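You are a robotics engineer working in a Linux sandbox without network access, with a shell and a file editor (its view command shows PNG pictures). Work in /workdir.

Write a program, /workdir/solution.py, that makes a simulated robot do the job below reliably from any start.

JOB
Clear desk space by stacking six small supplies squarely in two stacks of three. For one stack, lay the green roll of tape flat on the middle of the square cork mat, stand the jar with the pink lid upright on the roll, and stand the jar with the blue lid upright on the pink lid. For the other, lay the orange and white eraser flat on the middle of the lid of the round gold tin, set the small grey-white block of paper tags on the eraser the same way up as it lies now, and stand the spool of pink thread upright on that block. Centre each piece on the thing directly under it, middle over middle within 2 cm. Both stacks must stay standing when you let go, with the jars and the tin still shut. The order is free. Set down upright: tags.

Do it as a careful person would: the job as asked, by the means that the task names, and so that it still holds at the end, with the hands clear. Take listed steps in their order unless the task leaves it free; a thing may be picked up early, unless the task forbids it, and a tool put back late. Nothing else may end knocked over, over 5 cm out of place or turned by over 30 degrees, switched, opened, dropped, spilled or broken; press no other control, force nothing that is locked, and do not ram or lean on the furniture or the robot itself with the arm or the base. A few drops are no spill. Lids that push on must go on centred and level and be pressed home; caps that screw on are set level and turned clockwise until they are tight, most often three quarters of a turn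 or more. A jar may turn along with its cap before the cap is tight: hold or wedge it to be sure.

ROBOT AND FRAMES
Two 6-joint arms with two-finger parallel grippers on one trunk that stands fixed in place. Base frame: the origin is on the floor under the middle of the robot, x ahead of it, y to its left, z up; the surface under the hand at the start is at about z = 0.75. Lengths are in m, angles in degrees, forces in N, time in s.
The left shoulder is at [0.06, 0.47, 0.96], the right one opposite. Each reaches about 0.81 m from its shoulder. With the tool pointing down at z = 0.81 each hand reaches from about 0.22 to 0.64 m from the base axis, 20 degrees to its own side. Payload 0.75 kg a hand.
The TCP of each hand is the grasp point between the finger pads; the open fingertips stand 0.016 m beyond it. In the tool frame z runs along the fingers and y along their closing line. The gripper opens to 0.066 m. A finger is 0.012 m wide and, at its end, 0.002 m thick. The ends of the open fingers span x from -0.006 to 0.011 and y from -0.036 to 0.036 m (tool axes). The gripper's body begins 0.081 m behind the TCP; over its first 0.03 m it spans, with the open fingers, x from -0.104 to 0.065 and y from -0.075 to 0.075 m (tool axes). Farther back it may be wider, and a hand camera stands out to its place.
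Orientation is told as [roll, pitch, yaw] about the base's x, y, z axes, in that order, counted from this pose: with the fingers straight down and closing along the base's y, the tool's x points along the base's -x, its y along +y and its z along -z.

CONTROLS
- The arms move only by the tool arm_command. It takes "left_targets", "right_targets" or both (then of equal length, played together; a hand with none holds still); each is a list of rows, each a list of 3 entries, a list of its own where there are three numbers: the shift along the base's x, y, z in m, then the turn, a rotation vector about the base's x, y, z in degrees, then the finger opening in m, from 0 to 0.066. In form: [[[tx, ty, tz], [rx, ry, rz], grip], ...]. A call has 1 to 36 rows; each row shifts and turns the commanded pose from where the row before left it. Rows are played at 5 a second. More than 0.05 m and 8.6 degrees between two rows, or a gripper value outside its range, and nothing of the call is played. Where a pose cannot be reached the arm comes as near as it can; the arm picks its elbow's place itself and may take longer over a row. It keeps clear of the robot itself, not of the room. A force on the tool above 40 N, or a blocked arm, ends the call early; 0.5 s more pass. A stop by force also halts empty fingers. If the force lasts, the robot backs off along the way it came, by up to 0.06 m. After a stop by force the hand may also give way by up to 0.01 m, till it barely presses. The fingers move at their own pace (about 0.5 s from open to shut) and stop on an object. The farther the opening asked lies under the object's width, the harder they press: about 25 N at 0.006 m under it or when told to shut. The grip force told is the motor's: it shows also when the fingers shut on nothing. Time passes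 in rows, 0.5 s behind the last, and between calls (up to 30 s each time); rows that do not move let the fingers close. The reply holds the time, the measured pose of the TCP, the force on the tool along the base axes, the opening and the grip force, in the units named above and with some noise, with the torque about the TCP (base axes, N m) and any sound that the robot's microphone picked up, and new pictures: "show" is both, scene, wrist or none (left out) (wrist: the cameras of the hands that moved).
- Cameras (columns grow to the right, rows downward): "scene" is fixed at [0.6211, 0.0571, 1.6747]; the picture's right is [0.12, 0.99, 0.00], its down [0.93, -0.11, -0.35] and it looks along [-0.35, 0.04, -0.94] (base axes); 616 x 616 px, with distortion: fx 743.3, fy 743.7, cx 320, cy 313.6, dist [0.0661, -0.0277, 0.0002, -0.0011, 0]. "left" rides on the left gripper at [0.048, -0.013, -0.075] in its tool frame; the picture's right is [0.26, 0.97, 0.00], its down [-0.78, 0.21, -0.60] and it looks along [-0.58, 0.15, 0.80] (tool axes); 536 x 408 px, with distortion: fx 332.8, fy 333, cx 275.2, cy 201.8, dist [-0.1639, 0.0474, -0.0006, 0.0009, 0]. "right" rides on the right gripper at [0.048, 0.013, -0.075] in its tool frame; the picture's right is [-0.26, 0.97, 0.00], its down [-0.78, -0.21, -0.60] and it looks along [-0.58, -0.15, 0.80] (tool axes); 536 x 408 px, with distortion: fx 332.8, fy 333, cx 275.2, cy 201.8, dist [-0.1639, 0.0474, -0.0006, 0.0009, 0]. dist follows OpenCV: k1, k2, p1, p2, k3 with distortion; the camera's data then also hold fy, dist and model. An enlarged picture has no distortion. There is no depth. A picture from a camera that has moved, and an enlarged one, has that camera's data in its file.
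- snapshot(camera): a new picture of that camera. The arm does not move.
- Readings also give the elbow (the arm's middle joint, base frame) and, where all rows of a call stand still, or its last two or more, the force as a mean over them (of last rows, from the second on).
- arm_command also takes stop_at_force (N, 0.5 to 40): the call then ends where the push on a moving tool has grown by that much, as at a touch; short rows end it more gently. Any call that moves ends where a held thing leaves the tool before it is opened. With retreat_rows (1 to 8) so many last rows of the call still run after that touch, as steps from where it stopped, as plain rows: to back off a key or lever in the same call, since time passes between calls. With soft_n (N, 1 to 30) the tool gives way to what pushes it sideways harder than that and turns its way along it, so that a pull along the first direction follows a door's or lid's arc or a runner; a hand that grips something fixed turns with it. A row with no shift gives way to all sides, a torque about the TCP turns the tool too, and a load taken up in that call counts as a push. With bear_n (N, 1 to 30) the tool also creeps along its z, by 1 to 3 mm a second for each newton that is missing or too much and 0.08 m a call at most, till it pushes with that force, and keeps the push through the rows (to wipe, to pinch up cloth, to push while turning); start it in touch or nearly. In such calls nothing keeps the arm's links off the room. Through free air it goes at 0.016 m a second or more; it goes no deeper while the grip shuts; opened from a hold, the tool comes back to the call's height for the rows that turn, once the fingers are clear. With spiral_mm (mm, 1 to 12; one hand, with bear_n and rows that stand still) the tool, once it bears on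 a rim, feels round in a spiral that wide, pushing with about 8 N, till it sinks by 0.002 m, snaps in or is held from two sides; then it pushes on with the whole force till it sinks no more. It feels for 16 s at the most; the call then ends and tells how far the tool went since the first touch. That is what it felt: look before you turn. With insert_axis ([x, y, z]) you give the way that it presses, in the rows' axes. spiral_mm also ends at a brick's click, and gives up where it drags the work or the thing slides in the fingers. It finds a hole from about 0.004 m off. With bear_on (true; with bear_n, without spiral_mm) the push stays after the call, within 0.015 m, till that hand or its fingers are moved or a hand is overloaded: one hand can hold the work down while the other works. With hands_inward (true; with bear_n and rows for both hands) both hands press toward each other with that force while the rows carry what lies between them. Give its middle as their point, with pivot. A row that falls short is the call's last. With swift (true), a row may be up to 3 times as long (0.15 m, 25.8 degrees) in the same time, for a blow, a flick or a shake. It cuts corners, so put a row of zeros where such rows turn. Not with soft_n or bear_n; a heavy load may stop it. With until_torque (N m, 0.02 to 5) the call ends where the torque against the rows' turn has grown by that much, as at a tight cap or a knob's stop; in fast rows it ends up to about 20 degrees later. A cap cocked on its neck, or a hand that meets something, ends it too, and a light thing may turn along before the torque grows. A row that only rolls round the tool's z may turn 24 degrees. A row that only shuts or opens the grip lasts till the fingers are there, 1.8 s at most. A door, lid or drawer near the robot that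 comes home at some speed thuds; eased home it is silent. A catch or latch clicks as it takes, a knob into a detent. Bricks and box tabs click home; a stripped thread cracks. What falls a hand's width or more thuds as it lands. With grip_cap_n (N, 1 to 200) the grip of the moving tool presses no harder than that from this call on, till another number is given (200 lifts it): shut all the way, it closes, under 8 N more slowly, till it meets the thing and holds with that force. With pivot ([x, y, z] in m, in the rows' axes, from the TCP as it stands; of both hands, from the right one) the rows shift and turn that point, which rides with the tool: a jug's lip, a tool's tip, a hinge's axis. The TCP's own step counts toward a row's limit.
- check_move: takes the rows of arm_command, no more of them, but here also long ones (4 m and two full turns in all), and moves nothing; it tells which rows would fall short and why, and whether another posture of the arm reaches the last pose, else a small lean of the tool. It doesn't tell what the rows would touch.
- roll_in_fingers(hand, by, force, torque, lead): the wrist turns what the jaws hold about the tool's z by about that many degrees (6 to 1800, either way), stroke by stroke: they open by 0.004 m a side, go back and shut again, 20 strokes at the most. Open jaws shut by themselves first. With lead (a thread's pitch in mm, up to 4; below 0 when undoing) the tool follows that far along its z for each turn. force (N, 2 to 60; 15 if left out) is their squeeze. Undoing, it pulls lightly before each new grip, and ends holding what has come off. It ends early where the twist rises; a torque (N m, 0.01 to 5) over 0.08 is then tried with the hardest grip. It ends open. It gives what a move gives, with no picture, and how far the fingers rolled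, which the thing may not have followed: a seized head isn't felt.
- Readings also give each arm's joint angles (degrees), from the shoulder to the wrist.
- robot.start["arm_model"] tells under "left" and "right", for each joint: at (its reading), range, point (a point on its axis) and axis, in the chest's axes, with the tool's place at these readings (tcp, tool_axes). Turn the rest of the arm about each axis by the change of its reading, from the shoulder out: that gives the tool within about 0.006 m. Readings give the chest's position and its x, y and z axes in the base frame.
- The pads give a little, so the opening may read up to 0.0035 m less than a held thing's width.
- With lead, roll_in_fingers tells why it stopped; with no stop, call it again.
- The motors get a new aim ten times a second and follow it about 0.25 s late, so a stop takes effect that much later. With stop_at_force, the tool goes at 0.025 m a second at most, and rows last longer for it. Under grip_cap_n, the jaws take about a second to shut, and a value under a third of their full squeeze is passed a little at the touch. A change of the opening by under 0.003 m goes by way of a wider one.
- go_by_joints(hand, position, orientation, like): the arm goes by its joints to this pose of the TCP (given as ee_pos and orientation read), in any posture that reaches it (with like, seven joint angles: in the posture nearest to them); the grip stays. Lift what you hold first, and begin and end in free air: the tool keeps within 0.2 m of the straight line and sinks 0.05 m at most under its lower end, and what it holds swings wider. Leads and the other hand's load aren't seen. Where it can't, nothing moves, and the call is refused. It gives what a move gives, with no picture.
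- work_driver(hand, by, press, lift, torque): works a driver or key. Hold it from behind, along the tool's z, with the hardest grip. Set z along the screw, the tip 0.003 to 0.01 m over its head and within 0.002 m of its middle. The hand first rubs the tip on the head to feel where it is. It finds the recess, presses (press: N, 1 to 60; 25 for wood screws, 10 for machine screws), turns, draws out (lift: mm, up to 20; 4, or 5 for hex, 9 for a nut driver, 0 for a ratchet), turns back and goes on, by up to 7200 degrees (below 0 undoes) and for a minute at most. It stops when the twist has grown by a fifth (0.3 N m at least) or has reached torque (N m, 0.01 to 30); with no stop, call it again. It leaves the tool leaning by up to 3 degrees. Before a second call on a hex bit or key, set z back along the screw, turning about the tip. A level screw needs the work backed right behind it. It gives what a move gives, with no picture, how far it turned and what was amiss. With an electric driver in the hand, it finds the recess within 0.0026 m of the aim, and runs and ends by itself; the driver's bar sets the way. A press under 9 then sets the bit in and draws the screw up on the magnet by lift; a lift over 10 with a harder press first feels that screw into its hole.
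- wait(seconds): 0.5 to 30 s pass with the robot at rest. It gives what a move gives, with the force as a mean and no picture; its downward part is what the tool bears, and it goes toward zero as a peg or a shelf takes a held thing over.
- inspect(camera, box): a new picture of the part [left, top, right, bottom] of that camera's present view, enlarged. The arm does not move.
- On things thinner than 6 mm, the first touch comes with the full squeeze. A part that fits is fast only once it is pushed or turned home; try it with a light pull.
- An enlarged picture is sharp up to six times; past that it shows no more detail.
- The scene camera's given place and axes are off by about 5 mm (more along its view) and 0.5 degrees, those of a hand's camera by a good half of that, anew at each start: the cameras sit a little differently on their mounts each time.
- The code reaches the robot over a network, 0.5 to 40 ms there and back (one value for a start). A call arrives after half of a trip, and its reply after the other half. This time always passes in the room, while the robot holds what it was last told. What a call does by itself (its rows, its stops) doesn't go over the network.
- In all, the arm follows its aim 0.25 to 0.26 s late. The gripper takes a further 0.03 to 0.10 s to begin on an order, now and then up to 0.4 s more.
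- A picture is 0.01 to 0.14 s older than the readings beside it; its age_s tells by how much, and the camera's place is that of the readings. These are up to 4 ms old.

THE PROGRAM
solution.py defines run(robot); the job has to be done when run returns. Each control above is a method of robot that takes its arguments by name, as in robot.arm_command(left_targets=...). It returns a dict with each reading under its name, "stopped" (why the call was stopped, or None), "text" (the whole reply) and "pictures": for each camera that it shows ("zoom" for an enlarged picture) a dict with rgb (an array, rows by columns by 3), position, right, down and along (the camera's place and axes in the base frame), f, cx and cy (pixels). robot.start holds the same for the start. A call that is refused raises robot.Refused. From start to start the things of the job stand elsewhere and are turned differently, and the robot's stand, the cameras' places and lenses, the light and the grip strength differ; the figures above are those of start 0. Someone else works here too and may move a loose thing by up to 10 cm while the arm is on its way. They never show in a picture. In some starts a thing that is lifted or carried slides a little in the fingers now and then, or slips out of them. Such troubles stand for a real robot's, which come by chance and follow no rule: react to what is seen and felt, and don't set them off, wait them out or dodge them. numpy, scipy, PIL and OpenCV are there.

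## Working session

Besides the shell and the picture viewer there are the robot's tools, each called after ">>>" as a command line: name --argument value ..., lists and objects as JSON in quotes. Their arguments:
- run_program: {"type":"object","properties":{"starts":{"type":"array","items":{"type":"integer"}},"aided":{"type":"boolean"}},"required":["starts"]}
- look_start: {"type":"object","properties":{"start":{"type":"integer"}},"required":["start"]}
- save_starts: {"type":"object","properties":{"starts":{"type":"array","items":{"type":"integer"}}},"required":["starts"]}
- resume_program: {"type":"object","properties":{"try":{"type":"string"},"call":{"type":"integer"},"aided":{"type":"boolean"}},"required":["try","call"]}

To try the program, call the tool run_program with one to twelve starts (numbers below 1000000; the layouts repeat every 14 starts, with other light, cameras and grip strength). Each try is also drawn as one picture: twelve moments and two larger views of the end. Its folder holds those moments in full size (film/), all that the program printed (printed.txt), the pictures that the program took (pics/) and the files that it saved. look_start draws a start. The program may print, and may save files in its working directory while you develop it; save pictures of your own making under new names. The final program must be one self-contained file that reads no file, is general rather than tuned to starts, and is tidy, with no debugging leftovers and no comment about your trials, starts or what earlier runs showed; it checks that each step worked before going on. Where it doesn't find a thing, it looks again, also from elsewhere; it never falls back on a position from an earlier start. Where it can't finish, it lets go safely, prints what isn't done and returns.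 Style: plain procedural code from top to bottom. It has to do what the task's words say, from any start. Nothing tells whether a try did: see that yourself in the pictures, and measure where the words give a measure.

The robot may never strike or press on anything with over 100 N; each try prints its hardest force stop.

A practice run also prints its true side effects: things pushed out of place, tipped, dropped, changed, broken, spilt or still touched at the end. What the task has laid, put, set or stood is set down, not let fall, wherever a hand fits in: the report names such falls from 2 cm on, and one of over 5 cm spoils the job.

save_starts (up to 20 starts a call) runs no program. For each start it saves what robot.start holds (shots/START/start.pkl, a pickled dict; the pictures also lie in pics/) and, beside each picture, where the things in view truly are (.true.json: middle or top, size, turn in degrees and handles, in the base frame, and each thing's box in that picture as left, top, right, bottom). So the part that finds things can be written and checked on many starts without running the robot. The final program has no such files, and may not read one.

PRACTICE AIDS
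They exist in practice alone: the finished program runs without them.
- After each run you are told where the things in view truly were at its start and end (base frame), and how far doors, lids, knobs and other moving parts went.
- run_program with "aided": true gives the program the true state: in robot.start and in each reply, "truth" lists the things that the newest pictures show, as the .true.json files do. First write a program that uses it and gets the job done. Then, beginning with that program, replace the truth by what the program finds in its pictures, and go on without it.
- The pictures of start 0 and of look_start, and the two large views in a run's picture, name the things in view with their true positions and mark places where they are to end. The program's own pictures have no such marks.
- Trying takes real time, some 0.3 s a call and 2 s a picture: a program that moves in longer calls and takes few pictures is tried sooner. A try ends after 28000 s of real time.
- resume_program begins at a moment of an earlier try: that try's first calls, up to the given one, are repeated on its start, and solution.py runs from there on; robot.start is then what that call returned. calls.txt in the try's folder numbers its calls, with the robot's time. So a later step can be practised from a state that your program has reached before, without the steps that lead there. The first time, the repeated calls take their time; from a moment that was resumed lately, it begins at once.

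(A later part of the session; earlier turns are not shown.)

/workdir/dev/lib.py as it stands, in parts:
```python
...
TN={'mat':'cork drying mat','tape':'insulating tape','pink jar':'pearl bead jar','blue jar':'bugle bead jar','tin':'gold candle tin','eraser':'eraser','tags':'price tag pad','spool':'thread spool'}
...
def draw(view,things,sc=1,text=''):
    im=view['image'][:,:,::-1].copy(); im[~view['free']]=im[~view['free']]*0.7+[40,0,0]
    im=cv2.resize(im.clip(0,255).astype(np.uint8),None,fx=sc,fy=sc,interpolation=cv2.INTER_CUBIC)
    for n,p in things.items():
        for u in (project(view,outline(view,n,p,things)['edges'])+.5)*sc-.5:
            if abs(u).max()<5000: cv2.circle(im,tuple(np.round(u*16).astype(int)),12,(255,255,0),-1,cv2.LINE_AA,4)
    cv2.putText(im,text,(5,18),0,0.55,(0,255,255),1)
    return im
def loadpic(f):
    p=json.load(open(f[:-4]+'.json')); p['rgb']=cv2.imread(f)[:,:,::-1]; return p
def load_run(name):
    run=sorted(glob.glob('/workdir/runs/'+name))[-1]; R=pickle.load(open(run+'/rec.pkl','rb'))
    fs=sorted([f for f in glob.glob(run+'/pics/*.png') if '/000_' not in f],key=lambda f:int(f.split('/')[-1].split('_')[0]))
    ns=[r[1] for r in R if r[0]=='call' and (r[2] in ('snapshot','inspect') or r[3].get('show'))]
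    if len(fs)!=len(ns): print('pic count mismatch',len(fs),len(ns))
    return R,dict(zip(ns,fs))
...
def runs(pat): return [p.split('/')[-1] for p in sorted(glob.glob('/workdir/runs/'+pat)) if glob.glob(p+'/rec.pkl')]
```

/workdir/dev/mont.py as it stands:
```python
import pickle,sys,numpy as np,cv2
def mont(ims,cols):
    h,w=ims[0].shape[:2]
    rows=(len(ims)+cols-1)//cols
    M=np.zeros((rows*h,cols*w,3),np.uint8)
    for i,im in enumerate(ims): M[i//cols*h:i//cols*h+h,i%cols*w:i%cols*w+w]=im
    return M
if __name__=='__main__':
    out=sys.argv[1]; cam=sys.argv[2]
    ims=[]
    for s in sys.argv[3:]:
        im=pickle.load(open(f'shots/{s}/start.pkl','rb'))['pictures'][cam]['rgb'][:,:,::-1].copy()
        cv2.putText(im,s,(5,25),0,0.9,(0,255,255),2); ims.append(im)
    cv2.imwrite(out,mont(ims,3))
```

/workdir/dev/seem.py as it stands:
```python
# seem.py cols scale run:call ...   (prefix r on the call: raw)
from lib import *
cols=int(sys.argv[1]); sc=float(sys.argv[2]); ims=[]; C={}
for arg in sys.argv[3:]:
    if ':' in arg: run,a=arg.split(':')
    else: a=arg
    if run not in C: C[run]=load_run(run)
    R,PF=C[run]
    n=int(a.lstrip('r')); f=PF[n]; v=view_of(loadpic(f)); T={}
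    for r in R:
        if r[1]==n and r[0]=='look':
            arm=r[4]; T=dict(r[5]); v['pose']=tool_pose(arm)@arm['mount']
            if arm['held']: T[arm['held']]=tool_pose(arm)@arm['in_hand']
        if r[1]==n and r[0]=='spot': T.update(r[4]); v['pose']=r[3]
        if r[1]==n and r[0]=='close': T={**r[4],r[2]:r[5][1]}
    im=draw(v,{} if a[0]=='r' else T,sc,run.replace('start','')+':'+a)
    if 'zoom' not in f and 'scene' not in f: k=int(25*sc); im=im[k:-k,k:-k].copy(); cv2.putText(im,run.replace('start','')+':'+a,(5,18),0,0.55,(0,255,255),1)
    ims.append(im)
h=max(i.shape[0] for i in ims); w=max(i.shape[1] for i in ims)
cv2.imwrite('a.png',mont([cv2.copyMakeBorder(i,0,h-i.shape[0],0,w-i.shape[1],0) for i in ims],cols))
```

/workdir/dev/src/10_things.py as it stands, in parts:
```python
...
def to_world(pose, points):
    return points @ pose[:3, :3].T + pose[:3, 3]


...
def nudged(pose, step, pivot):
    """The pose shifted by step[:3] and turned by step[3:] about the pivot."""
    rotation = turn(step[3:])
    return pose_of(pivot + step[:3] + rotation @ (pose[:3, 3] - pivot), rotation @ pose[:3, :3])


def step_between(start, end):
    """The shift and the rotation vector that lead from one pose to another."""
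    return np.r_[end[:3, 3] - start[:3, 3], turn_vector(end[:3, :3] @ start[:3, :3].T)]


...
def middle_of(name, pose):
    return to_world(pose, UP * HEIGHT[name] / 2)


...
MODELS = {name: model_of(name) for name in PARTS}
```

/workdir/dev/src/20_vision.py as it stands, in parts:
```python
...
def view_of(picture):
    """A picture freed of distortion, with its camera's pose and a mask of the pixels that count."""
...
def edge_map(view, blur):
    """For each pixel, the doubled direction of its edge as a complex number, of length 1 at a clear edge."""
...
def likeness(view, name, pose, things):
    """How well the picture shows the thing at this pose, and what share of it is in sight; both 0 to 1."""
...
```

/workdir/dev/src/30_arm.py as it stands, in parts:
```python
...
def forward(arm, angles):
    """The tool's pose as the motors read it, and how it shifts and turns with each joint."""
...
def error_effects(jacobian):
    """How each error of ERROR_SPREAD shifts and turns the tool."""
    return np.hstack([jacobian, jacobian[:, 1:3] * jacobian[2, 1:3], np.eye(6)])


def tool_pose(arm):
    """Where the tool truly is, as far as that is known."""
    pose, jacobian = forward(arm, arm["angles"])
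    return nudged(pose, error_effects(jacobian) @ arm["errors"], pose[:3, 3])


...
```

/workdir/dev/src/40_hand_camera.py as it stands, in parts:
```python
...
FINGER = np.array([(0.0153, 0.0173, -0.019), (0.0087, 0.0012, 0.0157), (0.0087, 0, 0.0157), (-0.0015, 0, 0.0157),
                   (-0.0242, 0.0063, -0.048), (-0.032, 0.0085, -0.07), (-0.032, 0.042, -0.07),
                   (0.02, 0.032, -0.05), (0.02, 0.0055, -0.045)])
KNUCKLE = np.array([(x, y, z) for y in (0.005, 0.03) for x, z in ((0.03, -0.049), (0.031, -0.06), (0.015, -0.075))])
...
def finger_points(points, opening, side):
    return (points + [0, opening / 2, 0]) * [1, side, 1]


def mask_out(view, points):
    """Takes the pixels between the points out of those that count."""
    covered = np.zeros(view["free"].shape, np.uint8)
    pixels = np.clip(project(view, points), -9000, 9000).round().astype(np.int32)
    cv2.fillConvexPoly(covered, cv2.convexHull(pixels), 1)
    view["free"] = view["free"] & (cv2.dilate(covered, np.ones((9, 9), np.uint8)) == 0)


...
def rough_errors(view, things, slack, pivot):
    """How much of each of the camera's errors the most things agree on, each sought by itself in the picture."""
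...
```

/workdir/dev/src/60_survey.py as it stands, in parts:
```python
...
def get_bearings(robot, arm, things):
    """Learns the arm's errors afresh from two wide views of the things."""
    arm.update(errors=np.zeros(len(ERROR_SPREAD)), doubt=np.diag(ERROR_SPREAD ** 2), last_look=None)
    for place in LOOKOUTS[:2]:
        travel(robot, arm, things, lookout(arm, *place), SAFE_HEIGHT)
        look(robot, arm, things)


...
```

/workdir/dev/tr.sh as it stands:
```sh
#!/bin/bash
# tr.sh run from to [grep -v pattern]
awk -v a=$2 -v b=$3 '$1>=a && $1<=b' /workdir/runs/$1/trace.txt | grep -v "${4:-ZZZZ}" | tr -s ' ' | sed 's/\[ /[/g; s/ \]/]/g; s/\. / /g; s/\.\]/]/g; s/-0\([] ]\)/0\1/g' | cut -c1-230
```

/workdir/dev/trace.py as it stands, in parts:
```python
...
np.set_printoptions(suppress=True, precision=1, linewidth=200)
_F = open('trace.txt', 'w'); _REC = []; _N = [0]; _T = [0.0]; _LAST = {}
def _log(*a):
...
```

```bash
cd /workdir/dev; cat > t_held.py <<'E'
from lib import *
np.set_printoptions(precision=1)
for run in runs(sys.argv[1]):
    R,PF=load_run(run); C={r[1]:r for r in R if r[0]=='call'}; base=None; line=''; last=None
    for r in R:
        if r[0]=='look':
            arm=r[4]; name=arm['held']
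            if not name: last=None; continue
            t={x['name']:x for x in C[r[1]][4].get('truth',[])}.get(TN[name])
            if not t: print(run,r[1],name,'no truth'); continue
            tool=tool_pose(arm); p=tool@arm['as_taken']
            d=(np.array(t['centre'])-middle_of(name,p))
            if last!=name: base=d.copy()
            last=name; d=(d-base)@tool[:3,:3]*1000; tilt=np.degrees(np.arccos(min(1,p[2,2])))
            est=np.r_[(middle_of(name,arm['in_hand'])-middle_of(name,arm['as_taken']))*1000,np.degrees(step_between(arm['as_taken'],arm['in_hand'])[4])]
            if np.abs(d).max()>3 or abs(t['tilt']-tilt)>2.5 or np.abs(est).max()>2.5:
                print(run[4:],r[1],name,'true d',d,'tilt',t['tilt'],'vs %.0f'%tilt,'| est',est,'w %.1f'%(arm['width']*1000))
E
python3 t_held.py '009*'; grep -H REPLY ../runs/009*/trace.txt | sed 's/.*009_//; s/trace.txt//; s/[a-z]* joints allow.*\] *\/*//' | cut -c1-200 | head -50
```

```text
start15 45 tape true d [-0.3  0.7  1.7] tilt 4 vs 0 | est [0.4 0.  0.1 3.1] w 13.2
start19 39 tape true d [0.6 3.2 0.8] tilt 1 vs 0 | est [0. 0. 0. 0.] w 13.6
start19 41 tape true d [1.2 3.2 1.5] tilt 1 vs 0 | est [0. 0. 0. 0.] w 13.6
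start19 43 tape true d [1.6 3.4 1.8] tilt 0 vs 0 | est [0. 0. 0. 0.] w 13.6
start19 196 spool true d [-3.2 -0.4  1.4] tilt 1 vs 1 | est [0. 0. 0. 0.] w 23.2
start19 198 spool true d [-3.6 -1.3  0.8] tilt 1 vs 0 | est [0. 0. 0. 0.] w 23.2
start19 201 spool true d [-3.5 -0.6 -0. ] tilt 0 vs 0 | est [0. 0. 0. 0.] w 23.2
start5 38 tape true d [7.3 9.3 4.4] tilt 1 vs 0 | est [0. 0. 0. 0.] w 12.7
start5 40 tape true d [ 8.7 10.4  5.1] tilt 1 vs 0 | est [0. 0. 0. 0.] w 12.7
start5 42 tape true d [ 9.3 10.4  5.2] tilt 1 vs 0 | est [0. 0. 0. 0.] w 12.7
start5 47 tape true d [8.6 9.6 5.1] tilt 1 vs 0 | est [0. 0. 0. 0.] w 12.7
start5 221 tags true d [ 1.6 -0.3 -0.4] tilt 0 vs 0 | est [ 9.7  0.  -8.8 -7.2] w 20.8
start5 230 tags true d [ 1.7 -1.  -0.2] tilt 2 vs 7 | est [-0.4  0.   0.  -5.5] w 20.8
start5 234 tags true d [ 1.7 -0.1 -0.4] tilt 1 vs 6 | est [ 0.1  0.  -0.6 -3.4] w 20.8
start5 236 tags true d [ 1.   0.1 -1.1] tilt 1 vs 3 | est [-0.4  0.  -0.2 -4.5] w 20.8
start7 165 tags true d [ 1.4  5.  -3. ] tilt 1 vs 1 | est [0.  0.  0.6 0. ] w 20.7
start7 167 tags true d [1.4 5.5 0.1] tilt 0 vs 1 | est [0. 0. 0. 0.] w 20.7
start7 170 tags true d [2.  5.5 1.7] tilt 0 vs 0 | est [ 0.1  0.   0.  -1. ] w 20.7
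start7 198 spool true d [ 4.  4. -4.] tilt 1 vs 1 | est [-0.7  0.   3.4  3.4] w 24.1
start7 200 spool true d [ 3.6  3.5 -4.2] tilt 4 vs 4 | est [-0.  -0.   0.1 -1. ] w 24.1
start7 202 spool true d [ 3.9  3.9 -4.7] tilt 1 vs 1 | est [-1.3  0.   4.   3.4] w 24.1
start7 237 tags true d [0. 0. 0.] tilt 0 vs 0 | est [-5.3  0.   6.8  7.2] w 22.2
start7 241 tags true d [-17.1 -58.4   8.9] tilt 0 vs 7 | est [-4.8  0.   7.1 27.2] w 22.0
start7 242 tags true d [-17.7 -58.5   8.6] tilt 0 vs 7 | est [-6.2  0.   8.  25.1] w 22.0
start7 246 tags true d [-12.7   2.9  -2.1] tilt 2 vs 27 | est [-0.8  0.  -0.4 -3.1] w 22.0
start15/: 98 161.4 !! REPLY stopped in row 9 (left hand): the held thing left the tool; the commanded pose is now the measured one |  stopped in row 9 (left hand): the held thing left the tool; the co
start5/:223 329.1 !! REPLY None |  heard: pop
start5/:284 397.4 !! REPLY None |  heard: snap
start7/:247 361.8 !! REPLY None | right hand out of reach, approached as far as the arm can: row 2 (row 2: the arm can't take that pose from this posture; short by 0.005 m and 2.0 degrees) /  heard: p
start7/:258 370.6 !! REPLY None |  heard: snap
```

```bash
cd /workdir/dev; ./tr.sh 009_start5 22 66 ' mv ' | cut -c1-200; echo; ./tr.sh 009_start15 92 102 | cut -c1-170
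```

```text
 22 49.3 LOOK l corr [0.1 -2.3 3.4][0.6 0 0.3] mat:0.99[0.3 0.8] pink:0.88[0.3 0.1] blue:0.97[-0.1 -0.2] tin:0.74[-0.1 -0.6] eras:0.82[0 0.4] spoo:0.60[-0.3 -0.4] 0.4s
 23 54.4 TRANSFER tape
 25 54.4 plan tape left [320.4 238.3 772.6][0 -10 -29.7] [481.6 105.5 778.1][0 -10 -45] 0.034
 28 60.8 LOOK l corr [-0.9 0.4 -2][-0.5 0.1 -0.3] mat:0.73[-0.4 -0.4] tape:0.99[-0.2 0] pink:0.82[0.5 0.3] 0.4s
 28 60.8 spot tape True 0.99 1.00 [0.1 0 0][0 0 0.2]
 30 64.1 LOOK l corr [0 0.2 -0.5][0 0.1 0] mat:0.76[0 0.1] tape:0.97[0.1 0] 0.3s
 30 64.1 spot tape True 0.95 0.83 [0 0 0][0 0 2]
 32 66.7 LOOK l corr [-0.1 -0.1 -0.1][0 0 0] mat:0.74[0.3 0.2] tape:0.95[0.1 0.2] 0.4s
 32 66.7 spot tape True 0.96 0.73 [0 0 0][0 0 1.6]
 33 68.4 fingers 0.0 -> 12.7 32.5 [321.5 236.7 772.2][0 -10.2 -27.5]
 34 69.1 spot tape True 0.95 0.52 [-0.7 -2 0][0 0 -2.3]
 35 70.5 pick ok
 36 71.2 LOOK l corr [0.1 0.1 0.1][0 0 0] mat:0.61[-0.2 0] HELD [0 0 0][0 0 0] 1.2s
 38 75.7 LOOK l corr [-2.5 -10.4 4.4][-0.3 0 -0.2] mat:0.50[-0.1 -0.2] HELD [0 0 0][0 0 0] 1.3s
 38 75.7 spot mat True 0.68 0.35 [-0.1 10.8 0][0 0 -0.4]
 40 78.8 LOOK l corr [0 0 0][0 0 0] mat:0.27[0 0] HELD [0 0 0][0 0 0] 1.4s
 42 81.9 LOOK l corr [0 0 0][0 0 0] HELD [0 0 0][0 0 0] 1.5s
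 46 86.3 lower_to_touch FAILED
 46 86.3 place FAILED
 47 87.0 LOOK l corr [0 0 0][0 0 0] HELD [0 0 0][0 0 0] 1.2s
 50 92.4 LOOK l corr [1.5 6.5 -1.7][0.3 0 0.9] mat:0.73[0.3 0] HELD [0 0 0][0 0 0] 1.2s
 52 95.2 LOOK l corr [0.5 1.3 -0.7][0 -0.1 0.2] mat:0.78[0.2 -0.6] HELD [0 0 0][0 0 0] 0.8s
 59 101.0 lower_to_touch ok
 60 102.0 fingers 17.7 -> 17.7 0.2 [322.1 238.3 767.6][0.1 -10.3 -29.9]
 61 102.9 fingers 34.0 -> 33.8 0.1 [321.8 238.5 767.3][0.2 -10.2 -29.9]
 64 106.0 LOOK l corr [1.2 0.6 0.3][0.3 0 0.1] mat:0.73[0.6 0.2] tape:0.99[-0.4 0.2] 0.2s
 64 106.0 spot tape True 1.00 0.94 [-0.1 0 0][0 0 -0.9]
 64 106.0 place ok
 64 106.0 TRANSFER tape FAILED [-164 124.3 0]
 64 106.0 SURVEY

 92 148.9 mv l [360.9 82.3 803][0 -20 -45] miss [0.8 -1.1 0.5][-0.2 0 0] F [2.6, -4.9, 5.6] 
 93 149.7 LOOK l corr [0.1 0.1 0][0.1 0 0] mat:0.00[0 0] blue:0.90[-0.1 -0.1] tin:0.70[0.2 -0.2] 0.5s
 93 149.7 spot blue jar True 0.92 1.00 [-0.1 0.1 0][0 0 -1.1]
 94 151.5 fingers 0.0 -> 46.5 27.2 [362.6 82.3 802.9][-0.1 -20.1 -44.7]
 95 152.2 spot blue jar True 0.75 0.78 [0.1 -0.4 0][0 0 0]
 96 153.9 mv l [362.6 82.3 822.9][-0.1 -20.1 -44.7] miss [-0.3 0.7 -1][0.3 0.1 -0.3] F [-2.0, 2.8, -10.2] 
 96 153.9 pick ok
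 97 154.7 LOOK l corr [0 0 0][0 0 0] mat:0.00[0 0] HELD [0 0 0][0 0 0] 3.6s
 98 161.4 !! REPLY stopped in row 9 (left hand): the held thing left the tool; the commanded pose is now the measured one | left joints allow a turn about the tool's z of
 98 161.4 mv l [394.4 204.1 926.9][-0.1 -20.1 -60] miss [0.1 -0.5 1.5][-0.2 -0.2 0.3] F [5.0, -2.5, 2.7] STOPPED
 98 161.4 place FAILED
 99 162.3 fingers 5.0 -> 5.9 0.1 [394.3 203.6 928.2][-0.1 -20.3 -59.7]
100 163.4 fingers 66.0 -> 66.1 0.1 [394.1 203.8 928][0.1 -20.1 -59.8]
101 165.6 mv l [394.5 203.6 981.9][-0.1 -20.3 -59.7] miss [-1.6 0.9 -11][0.9 1 0.2] F [-2.0, 0.7, -10.2] 
101 165.6 TRANSFER blue jar FAILED [-49.7 -25.7 101]
101 165.6 SURVEY
102 169.9 mv l [280 530 1050][0 0 0] miss [-2.4 -4.4 -6.1][-0.3 0.4 -0.4] F [-8.1, -3.5, -9.7] 
```

```bash
cd /workdir/dev; python3 -c "
from lib import *
R,PF=load_run('009_start15')
for r in R:
    if r[0]=='call' and r[1] in (97,98): print(r[4]['text'][:1000].replace('\n',' | ')[:700], len(r[3]['left_targets'])); print()
"; python3 seem.py 3 0.9 009_start5:38 40 42 009_start15:95 97 r103
```

```text
time_s: 154.7 | left_ee_pos: [0.3618, 0.0839, 0.8237] | left_orientation: [-2.5, -18.3, -40.3] | left_contact_force: [1.2, -1.4, -8.7] | left_mean force: [0.17, -0.55, -9.1] | left_ft_torque: [-0.09, -0.13, -0.05] | left_grip_width: 0.0465 | left_grip_force: 27.0 | left_joint angles: [52.6, 27.5, 0.0, 100.7, -2.6, 33.5, 13.8] | left_elbow: [0.1762, 0.318, 1.1989] | right_ee_pos: [0.2742, -0.5341, 1.0568] | right_orientation: [0.0, -2.3, -2.2] | right_contact_force: [0.0, -0.4, -0.4] | right_mean force: [0.59, -0.16, -0.05] | right_ft_torque: [0.0, -0.02, -0.02] | right_grip_width: 0.0661 | right_grip_force: 0.1 | right_joint angles: [-17.2, -27.2, 0.0, 116.7, 0.6, 88.3, -15.0] | right_elbow: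 1

time_s: 161.4 | left_ee_pos: [0.3918, 0.2014, 0.9296] | left_orientation: [-3.4, -19.9, -55.2] | left_contact_force: [5.0, -2.5, 2.7] | left_ft_torque: [0.17, 0.3, -0.06] | left_grip_width: 0.0 | left_grip_force: 20.9 | left_joint angles: [34.2, 7.3, 0.0, 109.0, 14.0, 47.1, -29.7] | left_elbow: [0.14, 0.415, 1.2498] | right_ee_pos: [0.2742, -0.5341, 1.0568] | right_orientation: [0.0, -2.3, -2.2] | right_contact_force: [0.2, 0.1, 0.8] | right_ft_torque: [0.02, 0.02, 0.0] | right_grip_width: 0.0661 | right_grip_force: 0.0 | right_joint angles: [-17.2, -27.2, 0.0, 116.7, 0.6, 88.3, -15.0] | right_elbow: [-0.0201, -0.4451, 1.2539] | left joints allow a turn about the tool's z of: [140.0, -200.0] 9
```

View /workdir/dev/a.png

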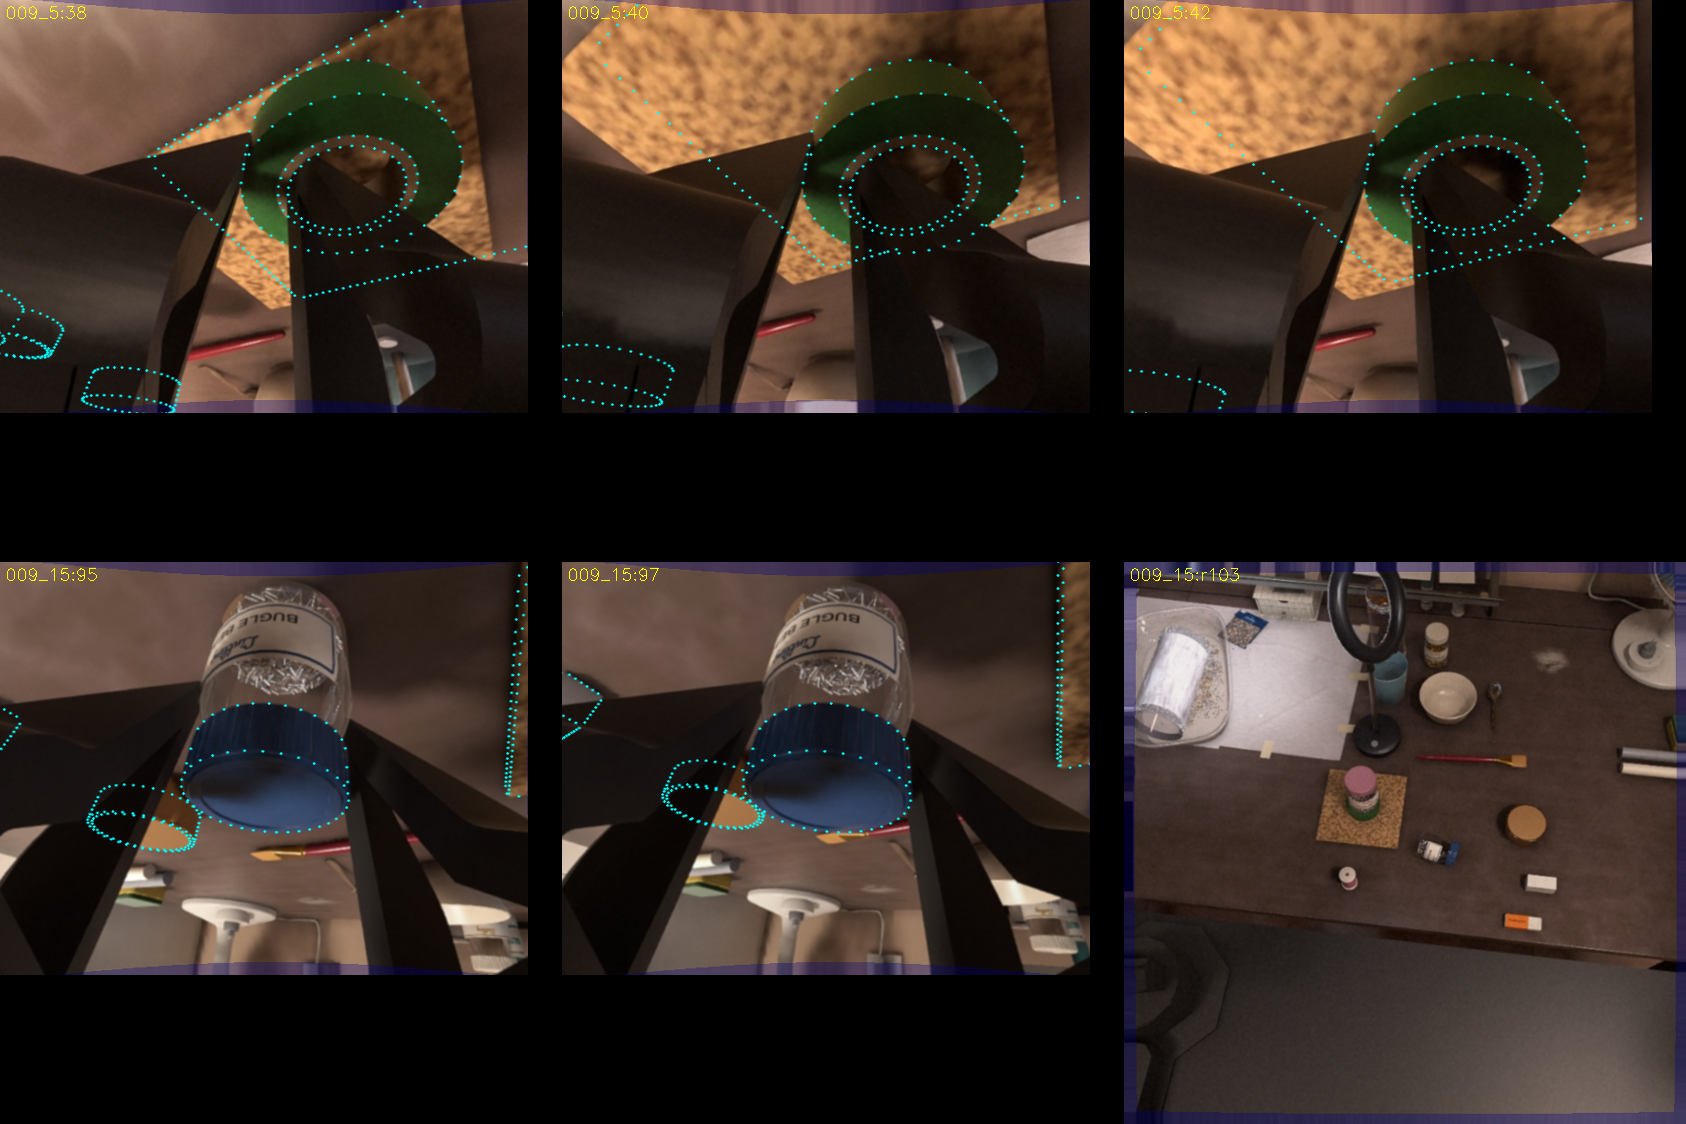

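```bash
cd /workdir/dev; ./tr.sh 009_start7 128 228 ' mv \|fingers' | cut -c1-170; echo;  ./tr.sh 009_start15 296 304 ' mv \|fingers' | cut -c1-170; ./tr.sh 009_start17 150 153 ' mv \|fingers' | cut -c1-170;  ./tr.sh 009_start13 170 421 | grep ' plan'
```

```text
129 211.0 spot eraser True 0.84 0.75 [0.1 1.2 0][0 0 -0.9]
130 212.5 pick ok
131 213.2 LOOK r corr [0.1 0 0.8][-0.1 0 0] spoo:0.57[-0.4 0.1] HELD [0 0 0][0 0 0] 1.3s
133 218.3 LOOK r corr [0.3 0.6 -1.9][0.1 0 0] tin:0.79[-0.3 -0.1] HELD [0 0 0][0 0 0] 1.1s
133 218.3 spot tin True 0.77 0.84 [0.1 0 0][0 0 0.7]
135 221.7 LOOK r corr [-0.2 -0.6 -0.5][0 -0.1 0] tin:0.90[0 0] HELD [0 0 0][0 0 0] 1.1s
137 224.4 LOOK r corr [-0.1 0.1 0][0 0 0] tin:0.87[0.1 -0.1] HELD [0 0 0][0 0 0] 1.2s
143 230.1 lower_to_touch ok
148 235.1 LOOK r corr [0 0 0][0 0 0] mat:0.00[0 0] tin:0.00[0 0] eras:0.18[0 0] 0.4s
148 235.1 spot eraser True 1.00 0.74 [-6.4 4 0][0 0 0.2]
148 235.1 place ok
148 235.1 TRANSFER eraser ok [-6.2 4.1 33.5]
148 235.1 TRANSFER tags
150 235.1 plan tags right [338.9 -227.4 775.6][0 -10 89.3] [420.2 -72.4 821.1][0 -10 60.9] 0.041999999999999996
154 241.2 LOOK r corr [0.5 0.5 1.8][-0.1 0.6 -0.2] tin:0.06[0 0] tags:0.96[1.3 -1.3] spoo:0.60[1.5 0.3] eras:0.49[-2.8 0.8] 0.4s
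154 241.2 spot tags True 0.96 0.98 [0 0 0][0 0 0]
156 244.7 LOOK r corr [0.1 -0.3 0][0.1 0 0.1] mat:0.00[0 0] tin:0.13[0 0] tags:0.83[0.3 -0.6] spoo:0.53[0.3 0.2] eras:0.83[-0.6 0.8] 0.5s
156 244.7 spot tags True 0.83 1.00 [0 0 0][0 0 0]
158 247.2 LOOK r corr [0.8 -0.6 0.2][-0.1 0 -0.1] mat:0.00[0 0] tin:0.17[0 0] tags:0.80[0.8 -0.9] spoo:0.55[0.9 0.1] eras:0.00[0 0] 0.6s
158 247.2 spot tags True 0.80 1.00 [0 -0.1 0][0 0 0]
160 249.9 spot tags True 0.72 0.58 [0.1 -0.3 0][0 0 0.1]
161 251.3 pick ok
162 252.1 LOOK r corr [0.8 -0.7 0][0 -0.1 -0.1] mat:0.00[0 0] tin:0.09[0 0] HELD [0 0 0][0 0 0] 1.0s
165 257.6 LOOK r corr [5.4 -1.3 -3][-0.3 -0.7 -0.1] tin:0.43[-3.2 1.6] eras:0.72[3.4 -2.1] HELD [0 0 0.6][0 0 0] 0.8s
165 257.6 spot eraser True 0.72 0.76 [0.1 -0.1 0][0 0 -0.1]
167 260.4 LOOK r corr [0.7 -1 2.2][-0.5 -0.4 -0.1] tin:0.57[0.3 1.9] eras:0.93[0 -1.1] HELD [0 0 0][0 0 0] 1.0s
170 263.8 LOOK r corr [0.1 -0.1 2][-0.3 -0.2 0] tin:0.65[0.2 0.1] eras:0.73[0.5 0.5] HELD [-0.2 0 0.1][0 -1 0] 0.8s
175 268.2 lower_to_touch ok
180 273.5 LOOK r corr [-0.1 0.5 -1.5][0.1 0.1 0.2] tin:0.93[-1.6 -0.5] eras:0.77[1.3 -0.8] tags:0.95[0.1 0.1] 0.4s
180 273.5 spot tags True 0.94 1.00 [0.1 0 0][0 0 0.1]
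180 273.5 place ok
180 273.5 TRANSFER tags ok [1.2 0.8 12]
180 273.5 TRANSFER spool
182 273.5 plan spool right [280.5 203.7 788.3][0 -40 75] [419.2 -75.3 857.8][0 -40 0] 0.044
185 279.5 LOOK r corr [-5.1 4.3 1.3][0.8 1.1 0.8] mat:0.73[-0.1 0.1] spoo:0.85[-1 -2.2] tape:0.87[1.6 1.7] 0.4s
185 279.5 spot spool True 0.81 0.67 [-0.1 -0.2 0][0 0 -0.7]
187 282.8 LOOK r corr [-0.7 0.6 -1.1][0 -0.2 0] mat:0.62[0.4 0.2] spoo:0.71[-0.4 -0.5] 0.4s
187 282.8 spot spool True 0.70 0.78 [0.1 0.2 0][0 0 0.9]
190 286.1 LOOK r corr [-0.4 0.6 -0.1][-0.1 -0.1 0] mat:0.48[0.9 0.5] spoo:0.57[-0.6 -0.7] 0.4s
190 286.1 spot spool True 0.58 1.00 [-0.1 -0.3 0][0 0 -4.9]
194 290.3 spot spool True 0.55 0.72 [-0.2 0.4 0][0 0 0]
195 292.1 pick ok
196 292.9 LOOK r corr [-0.1 -0.3 0.2][-0.1 -0.1 -0.1] mat:0.76[-0.2 1.1] HELD [0 0 0][0 0 0] 1.1s
198 299.3 LOOK r corr [5.3 -7 0.1][-0.1 -0.2 -0.2] tags:0.73[-0.5 0.3] HELD [0.2 0 2.6][0 3.4 0] 1.1s
198 299.3 spot tags True 0.72 0.58 [0 0 0][0 0 0]
200 302.1 LOOK r corr [0.1 -0.1 -0.4][0.1 0 0] tags:0.81[0 0.1] HELD [-0.3 0 0.3][0 -1 0] 1.1s
202 304.8 LOOK r corr [-0.4 0.6 -0.2][-0.2 -0.1 0] tags:0.77[0.2 -0.1] HELD [-0.4 0 3.2][0 3.4 0] 1.0s
211 312.4 lower_to_touch ok
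216 317.6 LOOK r corr [0.1 0.3 -0.1][0 0 0] spoo:0.72[-0.1 -0.1] 0.4s
216 317.6 spot spool True 0.73 0.61 [0.1 0 0][0 0 0.1]
216 317.6 place ok
216 317.6 TRANSFER spool ok [0.7 1.8 24]
216 317.6 SURVEY
220 325.0 close_up blue jar 0.83 [411.3 239.4 854][0 0 15.5]
221 325.0 close_up mat 0.99 [407.1 243.3 750][0 0 0]
222 325.0 close_up spool 0.89 [418.4 -70.7 819.5][0 0 -75]
223 325.0 close_up tags 0.76 [417.6 -68.2 795.5][0 0 61.3]
224 325.0 close_up eraser 0.71 [412 -74 783.5][0 0 -119.1]
225 325.0 close_up tin 0.86 [412.7 -70.3 750][0 0 0.7]
225 325.0 SURVEY missing []
225 325.0 TRANSFER tags
227 325.0 plan tags right [412.4 -77.8 821.5][0 -20 61.3] [406.7 -83.6 821.5][0 -20 60.9] 0.041999999999999996

296 550.8 LOOK r corr [-0.2 -0.1 -0.3][0.1 -0.1 0.1] mat:0.62[0.3 -0.4] tin:0.86[0 0.1] eras:0.89[-0.2 0.2] 0.3s
296 550.8 spot eraser True 0.88 0.98 [0.1 0.1 0][0 0 0]
296 550.8 place ok
296 550.8 TRANSFER eraser ok [1.8 1.2 33.5]
296 550.8 TRANSFER tags
298 550.8 plan tags right [326.5 -101.9 776][0 -20 90.3] [433.6 -67.6 821.5][0 -20 63.9] 0.041999999999999996
302 556.1 LOOK r corr [0.3 -0.2 1][-0.2 0.3 0] pink:0.79[0.2 0.7] tape:0.71[0 0] mat:0.74[0.3 -0.2] spoo:0.65[-0.4 0] tags:1.00[-0.3 0.4] tin:0.74[0 -0.3] eras:0.71[0.2 -
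302 556.1 spot tags True 1.00 0.83 [0 0 0][0 0 0]
304 559.7 LOOK r corr [0 0.1 0][0 0.1 0] pink:0.91[-0.2 0] tape:0.83[-0.1 0.1] mat:0.21[0 0] spoo:0.43[0.2 0] tags:0.00[0 0] tin:0.67[0.1 -0.1] 0.4s
304 559.7 spot tags False 0.00 0.97 [0 0 0][0 0 0]
304 559.7 pick FAILED
304 559.7 TRANSFER tags FAILED [-107.9 -33.5 -33.5]
304 559.7 SURVEY
151 232.4 LOOK l corr [-0.8 -1.2 1.3][-0.1 0.1 -0.1] tags:1.00[0 0.1] 0.2s
151 232.4 spot tags True 1.00 0.60 [0 0 0][0 0 0]
153 235.8 LOOK l corr [0 0 0][0 0 0] tags:0.00[0 0] 0.2s
153 235.8 spot tags False 0.00 0.80 [0 0 0][0 0 0]
153 235.8 pick FAILED
153 235.8 TRANSFER tags FAILED [-142.1 93.5 -33.5]
153 235.8 SURVEY
176 274.1 plan spool NONE
178 274.1 plan spool left [430.5 168.1 789][0 -20 -45] [430.7 0.8 789][0 -20 -60] 0.044
225 318.9 plan spool NONE
229 318.9 plan spool left [431.5 -0.3 789][0 -20 -44.5] [431.7 0.8 789][0 -20 -60] 0.044
277 356.1 plan spool NONE
281 356.1 plan spool left [432.5 0 789][0 -20 -44.8] [432.7 0.8 789][0 -20 -60] 0.044
335 398.1 plan spool NONE
339 398.1 plan spool left [433.8 0.2 789][0 -20 -57.6] [433.8 0.8 789][0 -20 -60] 0.044
387 435.1 plan spool NONE
391 435.1 plan spool left [434.5 0.2 789][0 -20 -45] [434.7 0.8 789][0 -20 -60] 0.044
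```

```bash
cd /workdir/dev; ./tr.sh 009_start7 124 147 | grep -v LOOK | cut -c1-150; cat > t_truth.py <<'E'
from lib import *
R,PF=load_run(sys.argv[1]); a,b=int(sys.argv[2]),int(sys.argv[3])
for r in R:
    if r[0]=='call' and a<=r[1]<=b and r[1] in PF:
        print(r[1],' | '.join('%s %s y%s t%s'%(t['name'][:10],t.get('centre'),t['yaw'],t.get('tilt')) for t in r[4].get('truth',[]) if any(k in t['name'] for k in sys.argv[4:])))
E
python3 t_truth.py 009_start7 126 155 eraser 'tin lid'; python3 seem.py 3 0.9 009_start7:129 137 148
```

```text
124 205.1 mv r [249.3 90.7 791][0 -20 89.9] miss [-1.3 -1 -1.7][0.2 -0.2 0] F [-6.2, -17.0, 4.4] 
125 205.8 spot eraser True 0.91 0.93 [0 0.3 0][0 0 0]
126 207.5 mv r [249.2 89.9 771][0 -20 89.8] miss [1 0.8 0.6][0.2 -0.2 0.1] F [-6.3, -17.4, 5.1] 
127 208.2 spot eraser True 0.92 1.00 [0 0.3 0][0 0 0]
128 210.3 fingers 0.0 -> 20.7 33.0 [250.7 92.4 771.7][-0.2 -20.7 89.7]
129 211.0 spot eraser True 0.84 0.75 [0.1 1.2 0][0 0 -0.9]
130 212.5 mv r [250.8 92.4 791.7][-0.2 -20.7 89.7] miss [0.2 -0.8 0.2][-0.2 0.2 -0.2] F [-1.0, -1.1, -8.9] 
130 212.5 pick ok
132 217.6 mv r [351.1 -51.7 825.2][-0.2 -20.7 60.9] miss [2 1 1.8][0.1 -0.1 -0.4] F [10.3, 14.2, -5.8] 
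133 218.3 spot tin True 0.77 0.84 [0.1 0 0][0 0 0.7]
134 221.0 mv r [425.9 -76.8 825.2][-0.2 -20.7 61.5] miss [-0.4 -1.3 -2][-0.2 0.3 -0.2] F [-13.1, -11.7, 1.7] 
136 223.7 mv r [425.9 -76.8 812.2][-0.2 -20.7 61.5] miss [-0.2 -0.6 -0.6][-0.4 0.1 0.3] F [-6.8, -7.7, 4.8] 
138 226.3 mv r [426 -76.9 809.4][-0.2 -20.7 61.5] miss [0 1.3 1][0.3 -0.3 0.2] F [2.9, 2.0, 4.3] 
139 227.1 mv r [426 -76.9 808.3][-0.2 -20.7 61.5] miss [-1.5 -0.3 -0.3][0 0.2 -0.1] F [-3.6, -3.7, 3.6] 
140 227.9 mv r [426 -76.9 806][-0.2 -20.7 61.5] miss [0.6 0.4 -0.3][-0.1 -0.2 0.1] F [-6.0, -5.9, 4.0] 
141 228.6 mv r [426 -76.9 803.7][-0.2 -20.7 61.5] miss [0.7 0.9 1.3][0.4 -0.3 0.2] F [7.0, 6.9, 8.0] 
142 229.3 mv r [426 -76.9 803][-0.2 -20.7 61.5] miss [0.9 0.8 1.9][0.4 -0.3 -0.2] F [-2.7, -2.9, 5.1] 
143 230.1 mv r [426 -76.9 802.9][-0.2 -20.7 61.5] miss [0.2 0.1 2.3][0 0.1 -0.2] F [-8.5, -7.1, 5.0] 
143 230.1 lower_to_touch ok
144 231.0 fingers 25.7 -> 25.8 0.2 [425.4 -78 801.7][0 -20.1 61.3]
145 231.9 fingers 66.0 -> 65.7 0.0 [427.7 -79.8 801.8][-0.2 -20.1 61.2]
146 233.4 mv r [426.3 -76.8 833.2][-0.2 -20.6 61.3] miss [-1.4 0.3 2.4][-0.3 0.1 -0.2] F [-1.1, -1.0, -9.1] 
147 234.4 mv r [421.4 -82.5 854.4][-0.2 -20.3 61.1] miss [1 0.6 1.3][0.2 0 -0.1] F [11.0, 13.7, -5.4] 
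127 eraser [0.237, 0.093, 0.756] y-90.0 t0 | candle tin [0.427, -0.075, 0.774] y-90.0 t0
129 eraser [0.254, 0.094, 0.756] y-90.0 t0 | candle tin [0.427, -0.075, 0.774] y-90.0 t0
131 eraser [0.254, 0.094, 0.776] y-91.0 t0 | candle tin [0.427, -0.075, 0.774] y-90.0 t0
133 eraser [0.355, -0.049, 0.809] y-119.0 t1 | candle tin [0.427, -0.075, 0.774] y-90.0 t0
135 eraser [0.427, -0.077, 0.807] y-119.0 t0 | candle tin [0.427, -0.075, 0.774] y-90.0 t0
137 eraser [0.427, -0.076, 0.796] y-118.0 t0 | candle tin [0.427, -0.075, 0.774] y-90.0 t0
148 eraser [0.416, -0.069, 0.79] y-119.0 t0 | candle tin [0.414, -0.068, 0.774] y-91.0 t0
154 eraser [0.416, -0.069, 0.79] y-119.0 t0 | candle tin [0.414, -0.068, 0.774] y-91.0 t0
```

View /workdir/dev/a.png

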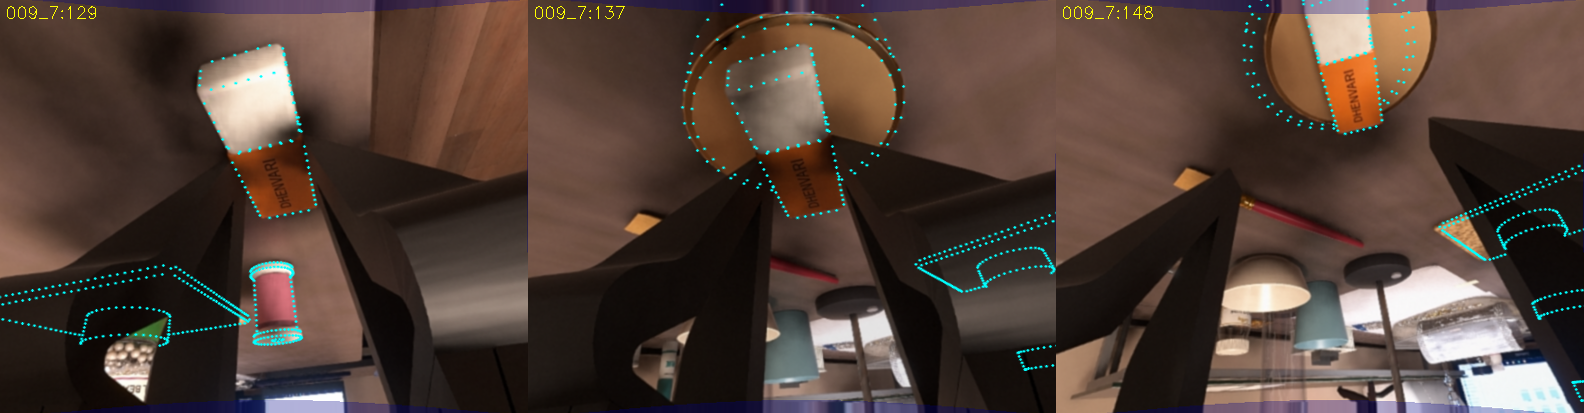

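```bash
cd /workdir/dev; cat >> lib.py <<'E'
def look_before(run,n,C={}):
    """view, arm, things as they were just before register at this call"""
    if run not in C: C[run]=load_run(run)
    R,PF=C[run]; r=[r for r in R if r[0]=='look' and r[1]==n][0]
    import copy; arm=copy.deepcopy(r[2]); v=view_of(loadpic(PF[n])); tool=tool_pose(arm); v['pose']=tool@arm['mount']
    for corners, side in itertools.product((FINGER, KNUCKLE), (-1, 1)):
        mask_out(v, to_world(tool, finger_points(corners, arm["width"], side)))
    return v,arm,dict(r[3])
E
cat > t1.py <<'E'
from lib import *
v,arm,T=look_before('009_start5',38); tool=tool_pose(arm)
mask_out(v, to_world(tool @ arm["in_hand"], MODELS[arm["held"]]["hull"]))
ims=[draw(v,T,1,'before')]; print(likeness(v,'mat',T['mat'],T))
effects=error_effects(forward(arm, arm["angles"])[1]); travel=np.linalg.norm(arm["angles"] - arm["last_look"])
arm["doubt"][-6:, -6:] += np.diag(np.repeat([0.0005 + 0.002 * travel, 0.002 + 0.006 * travel], 3) ** 2)
slack=effects@np.linalg.cholesky(arm['doubt']); print('sd',np.sqrt(np.diag(slack@slack.T))*1000)
r=rough_errors(v,T,slack,tool[:3,3]); print('rough',slack@r*1000,r@r)
v['pose']=nudged(v['pose'],slack@r,tool[:3,3]); ims.append(draw(v,T,1,'rough'))
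e=np.abs(edge_map(v,1.5)); ims.append(cv2.cvtColor((e*255).astype(np.uint8),cv2.COLOR_GRAY2BGR))
cv2.imwrite('a.png',cv2.resize(mont(ims,3),None,fx=.8,fy=.8,interpolation=cv2.INTER_AREA))
E
python3 t1.py; python3 t_truth.py 009_start5 26 70 mat tape | cut -c1-200;  python3 -c "
from lib import *
R,PF=load_run('009_start5')
for r in R:
    if r[0]=='call' and r[1] in PF and 26<r[1]<110: print(r[1],[t.get('top') for t in r[4]['truth'] if 'top' in t and 'mat' in t['name']],end=' ')"
```

```text
(np.float64(0.6297802096092276), np.float64(0.528169014084507))
sd [3.28 3.33 3.44 9.6  9.5  9.94]
rough [ -2.79 -10.82   4.35  -5.84  -2.07  -3.04] 12.07846667330706
28 insulating [0.322, 0.262, 0.759] y167.0 t0 | cork dryin None y-90.0 tNone | cork dryin [0.488, 0.125, 0.753] y-90.0 t0
30 insulating [0.322, 0.262, 0.759] y167.0 t0 | cork dryin None y-90.0 tNone | cork dryin [0.488, 0.125, 0.753] y-90.0 t0
32 insulating [0.322, 0.262, 0.759] y167.0 t0 | cork dryin None y-90.0 tNone | cork dryin [0.488, 0.125, 0.753] y-90.0 t0
34 insulating [0.321, 0.26, 0.76] y168.0 t1 | cork dryin None y-90.0 tNone | cork dryin [0.488, 0.125, 0.753] y-90.0 t0
36 insulating [0.32, 0.261, 0.779] y167.0 t1 | cork dryin None y-90.0 tNone | cork dryin [0.488, 0.125, 0.753] y-90.0 t0
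38 insulating [0.437, 0.153, 0.783] y150.0 t1 | cork dryin None y-90.0 tNone | cork dryin [0.488, 0.125, 0.753] y-90.0 t0
40 insulating [0.49, 0.15, 0.777] y150.0 t1 | cork dryin None y-90.0 tNone | cork dryin [0.488, 0.125, 0.753] y-90.0 t0
42 insulating [0.49, 0.149, 0.766] y150.0 t1 | cork dryin None y-90.0 tNone | cork dryin [0.488, 0.125, 0.753] y-90.0 t0
47 insulating [0.49, 0.147, 0.766] y150.0 t1 | cork dryin None y-90.0 tNone | cork dryin [0.487, 0.125, 0.753] y-90.0 t0
50 insulating [0.324, 0.265, 0.78] y165.0 t1 | cork dryin None y-90.0 tNone | cork dryin [0.487, 0.125, 0.753] y-90.0 t0
52 insulating [0.32, 0.26, 0.768] y164.0 t1 | cork dryin None y-90.0 tNone | cork dryin [0.487, 0.125, 0.753] y-90.0 t0
64 insulating [0.323, 0.257, 0.759] y164.0 t0 | cork dryin None y-90.0 tNone | cork dryin [0.487, 0.125, 0.753] y-90.0 t0
67 insulating [0.323, 0.257, 0.759] y164.0 t0 | cork dryin None y-90.0 tNone
68 insulating [0.323, 0.257, 0.759] y164.0 t0 | cork dryin None y-90.0 tNone
69 insulating [0.323, 0.257, 0.759] y164.0 t0 | cork dryin None y-90.0 tNone
70 insulating [0.323, 0.257, 0.759] y164.0 t0 | cork dryin None y-90.0 tNone
28 [[0.488, 0.125, 0.755]] 30 [[0.488, 0.125, 0.755]] 32 [[0.488, 0.125, 0.755]] 34 [[0.488, 0.125, 0.755]] 36 [[0.488, 0.125, 0.755]] 38 [[0.488, 0.125, 0.755]] 40 [[0.488, 0.125, 0.755]] 42 [[0.488, 0.125, 0.755]] 47 [[0.487, 0.125, 0.755]] 50 [[0.487, 0.125, 0.755]] 52 [[0.487, 0.125, 0.755]] 64 [[0.487, 0.125, 0.755]] 67 [[0.487, 0.125, 0.755]] 68 [[0.487, 0.125, 0.755]] 69 [[0.487, 0.125, 0.755]] 70 [[0.487, 0.125, 0.755]] 71 [[0.487, 0.125, 0.755]] 72 [[0.487, 0.125, 0.755]] 73 [[0.487, 0.125, 0.755]] 74 [[0.487, 0.125, 0.755]] 75 [[0.487, 0.125, 0.755]] 80 [[0.487, 0.125, 0.755]] 83 [[0.487, 0.125, 0.755]] 85 [[0.487, 0.125, 0.755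]] 88 [[0.487, 0.125, 0.755]] 90 [[0.487, 0.125, 0.755]] 92 [[0.487, 0.125, 0.755]] 94 [[0.487, 0.125, 0.755]] 96 [[0.487, 0.125, 0.755]] 105 [[0.487, 0.125, 0.755]] 
```

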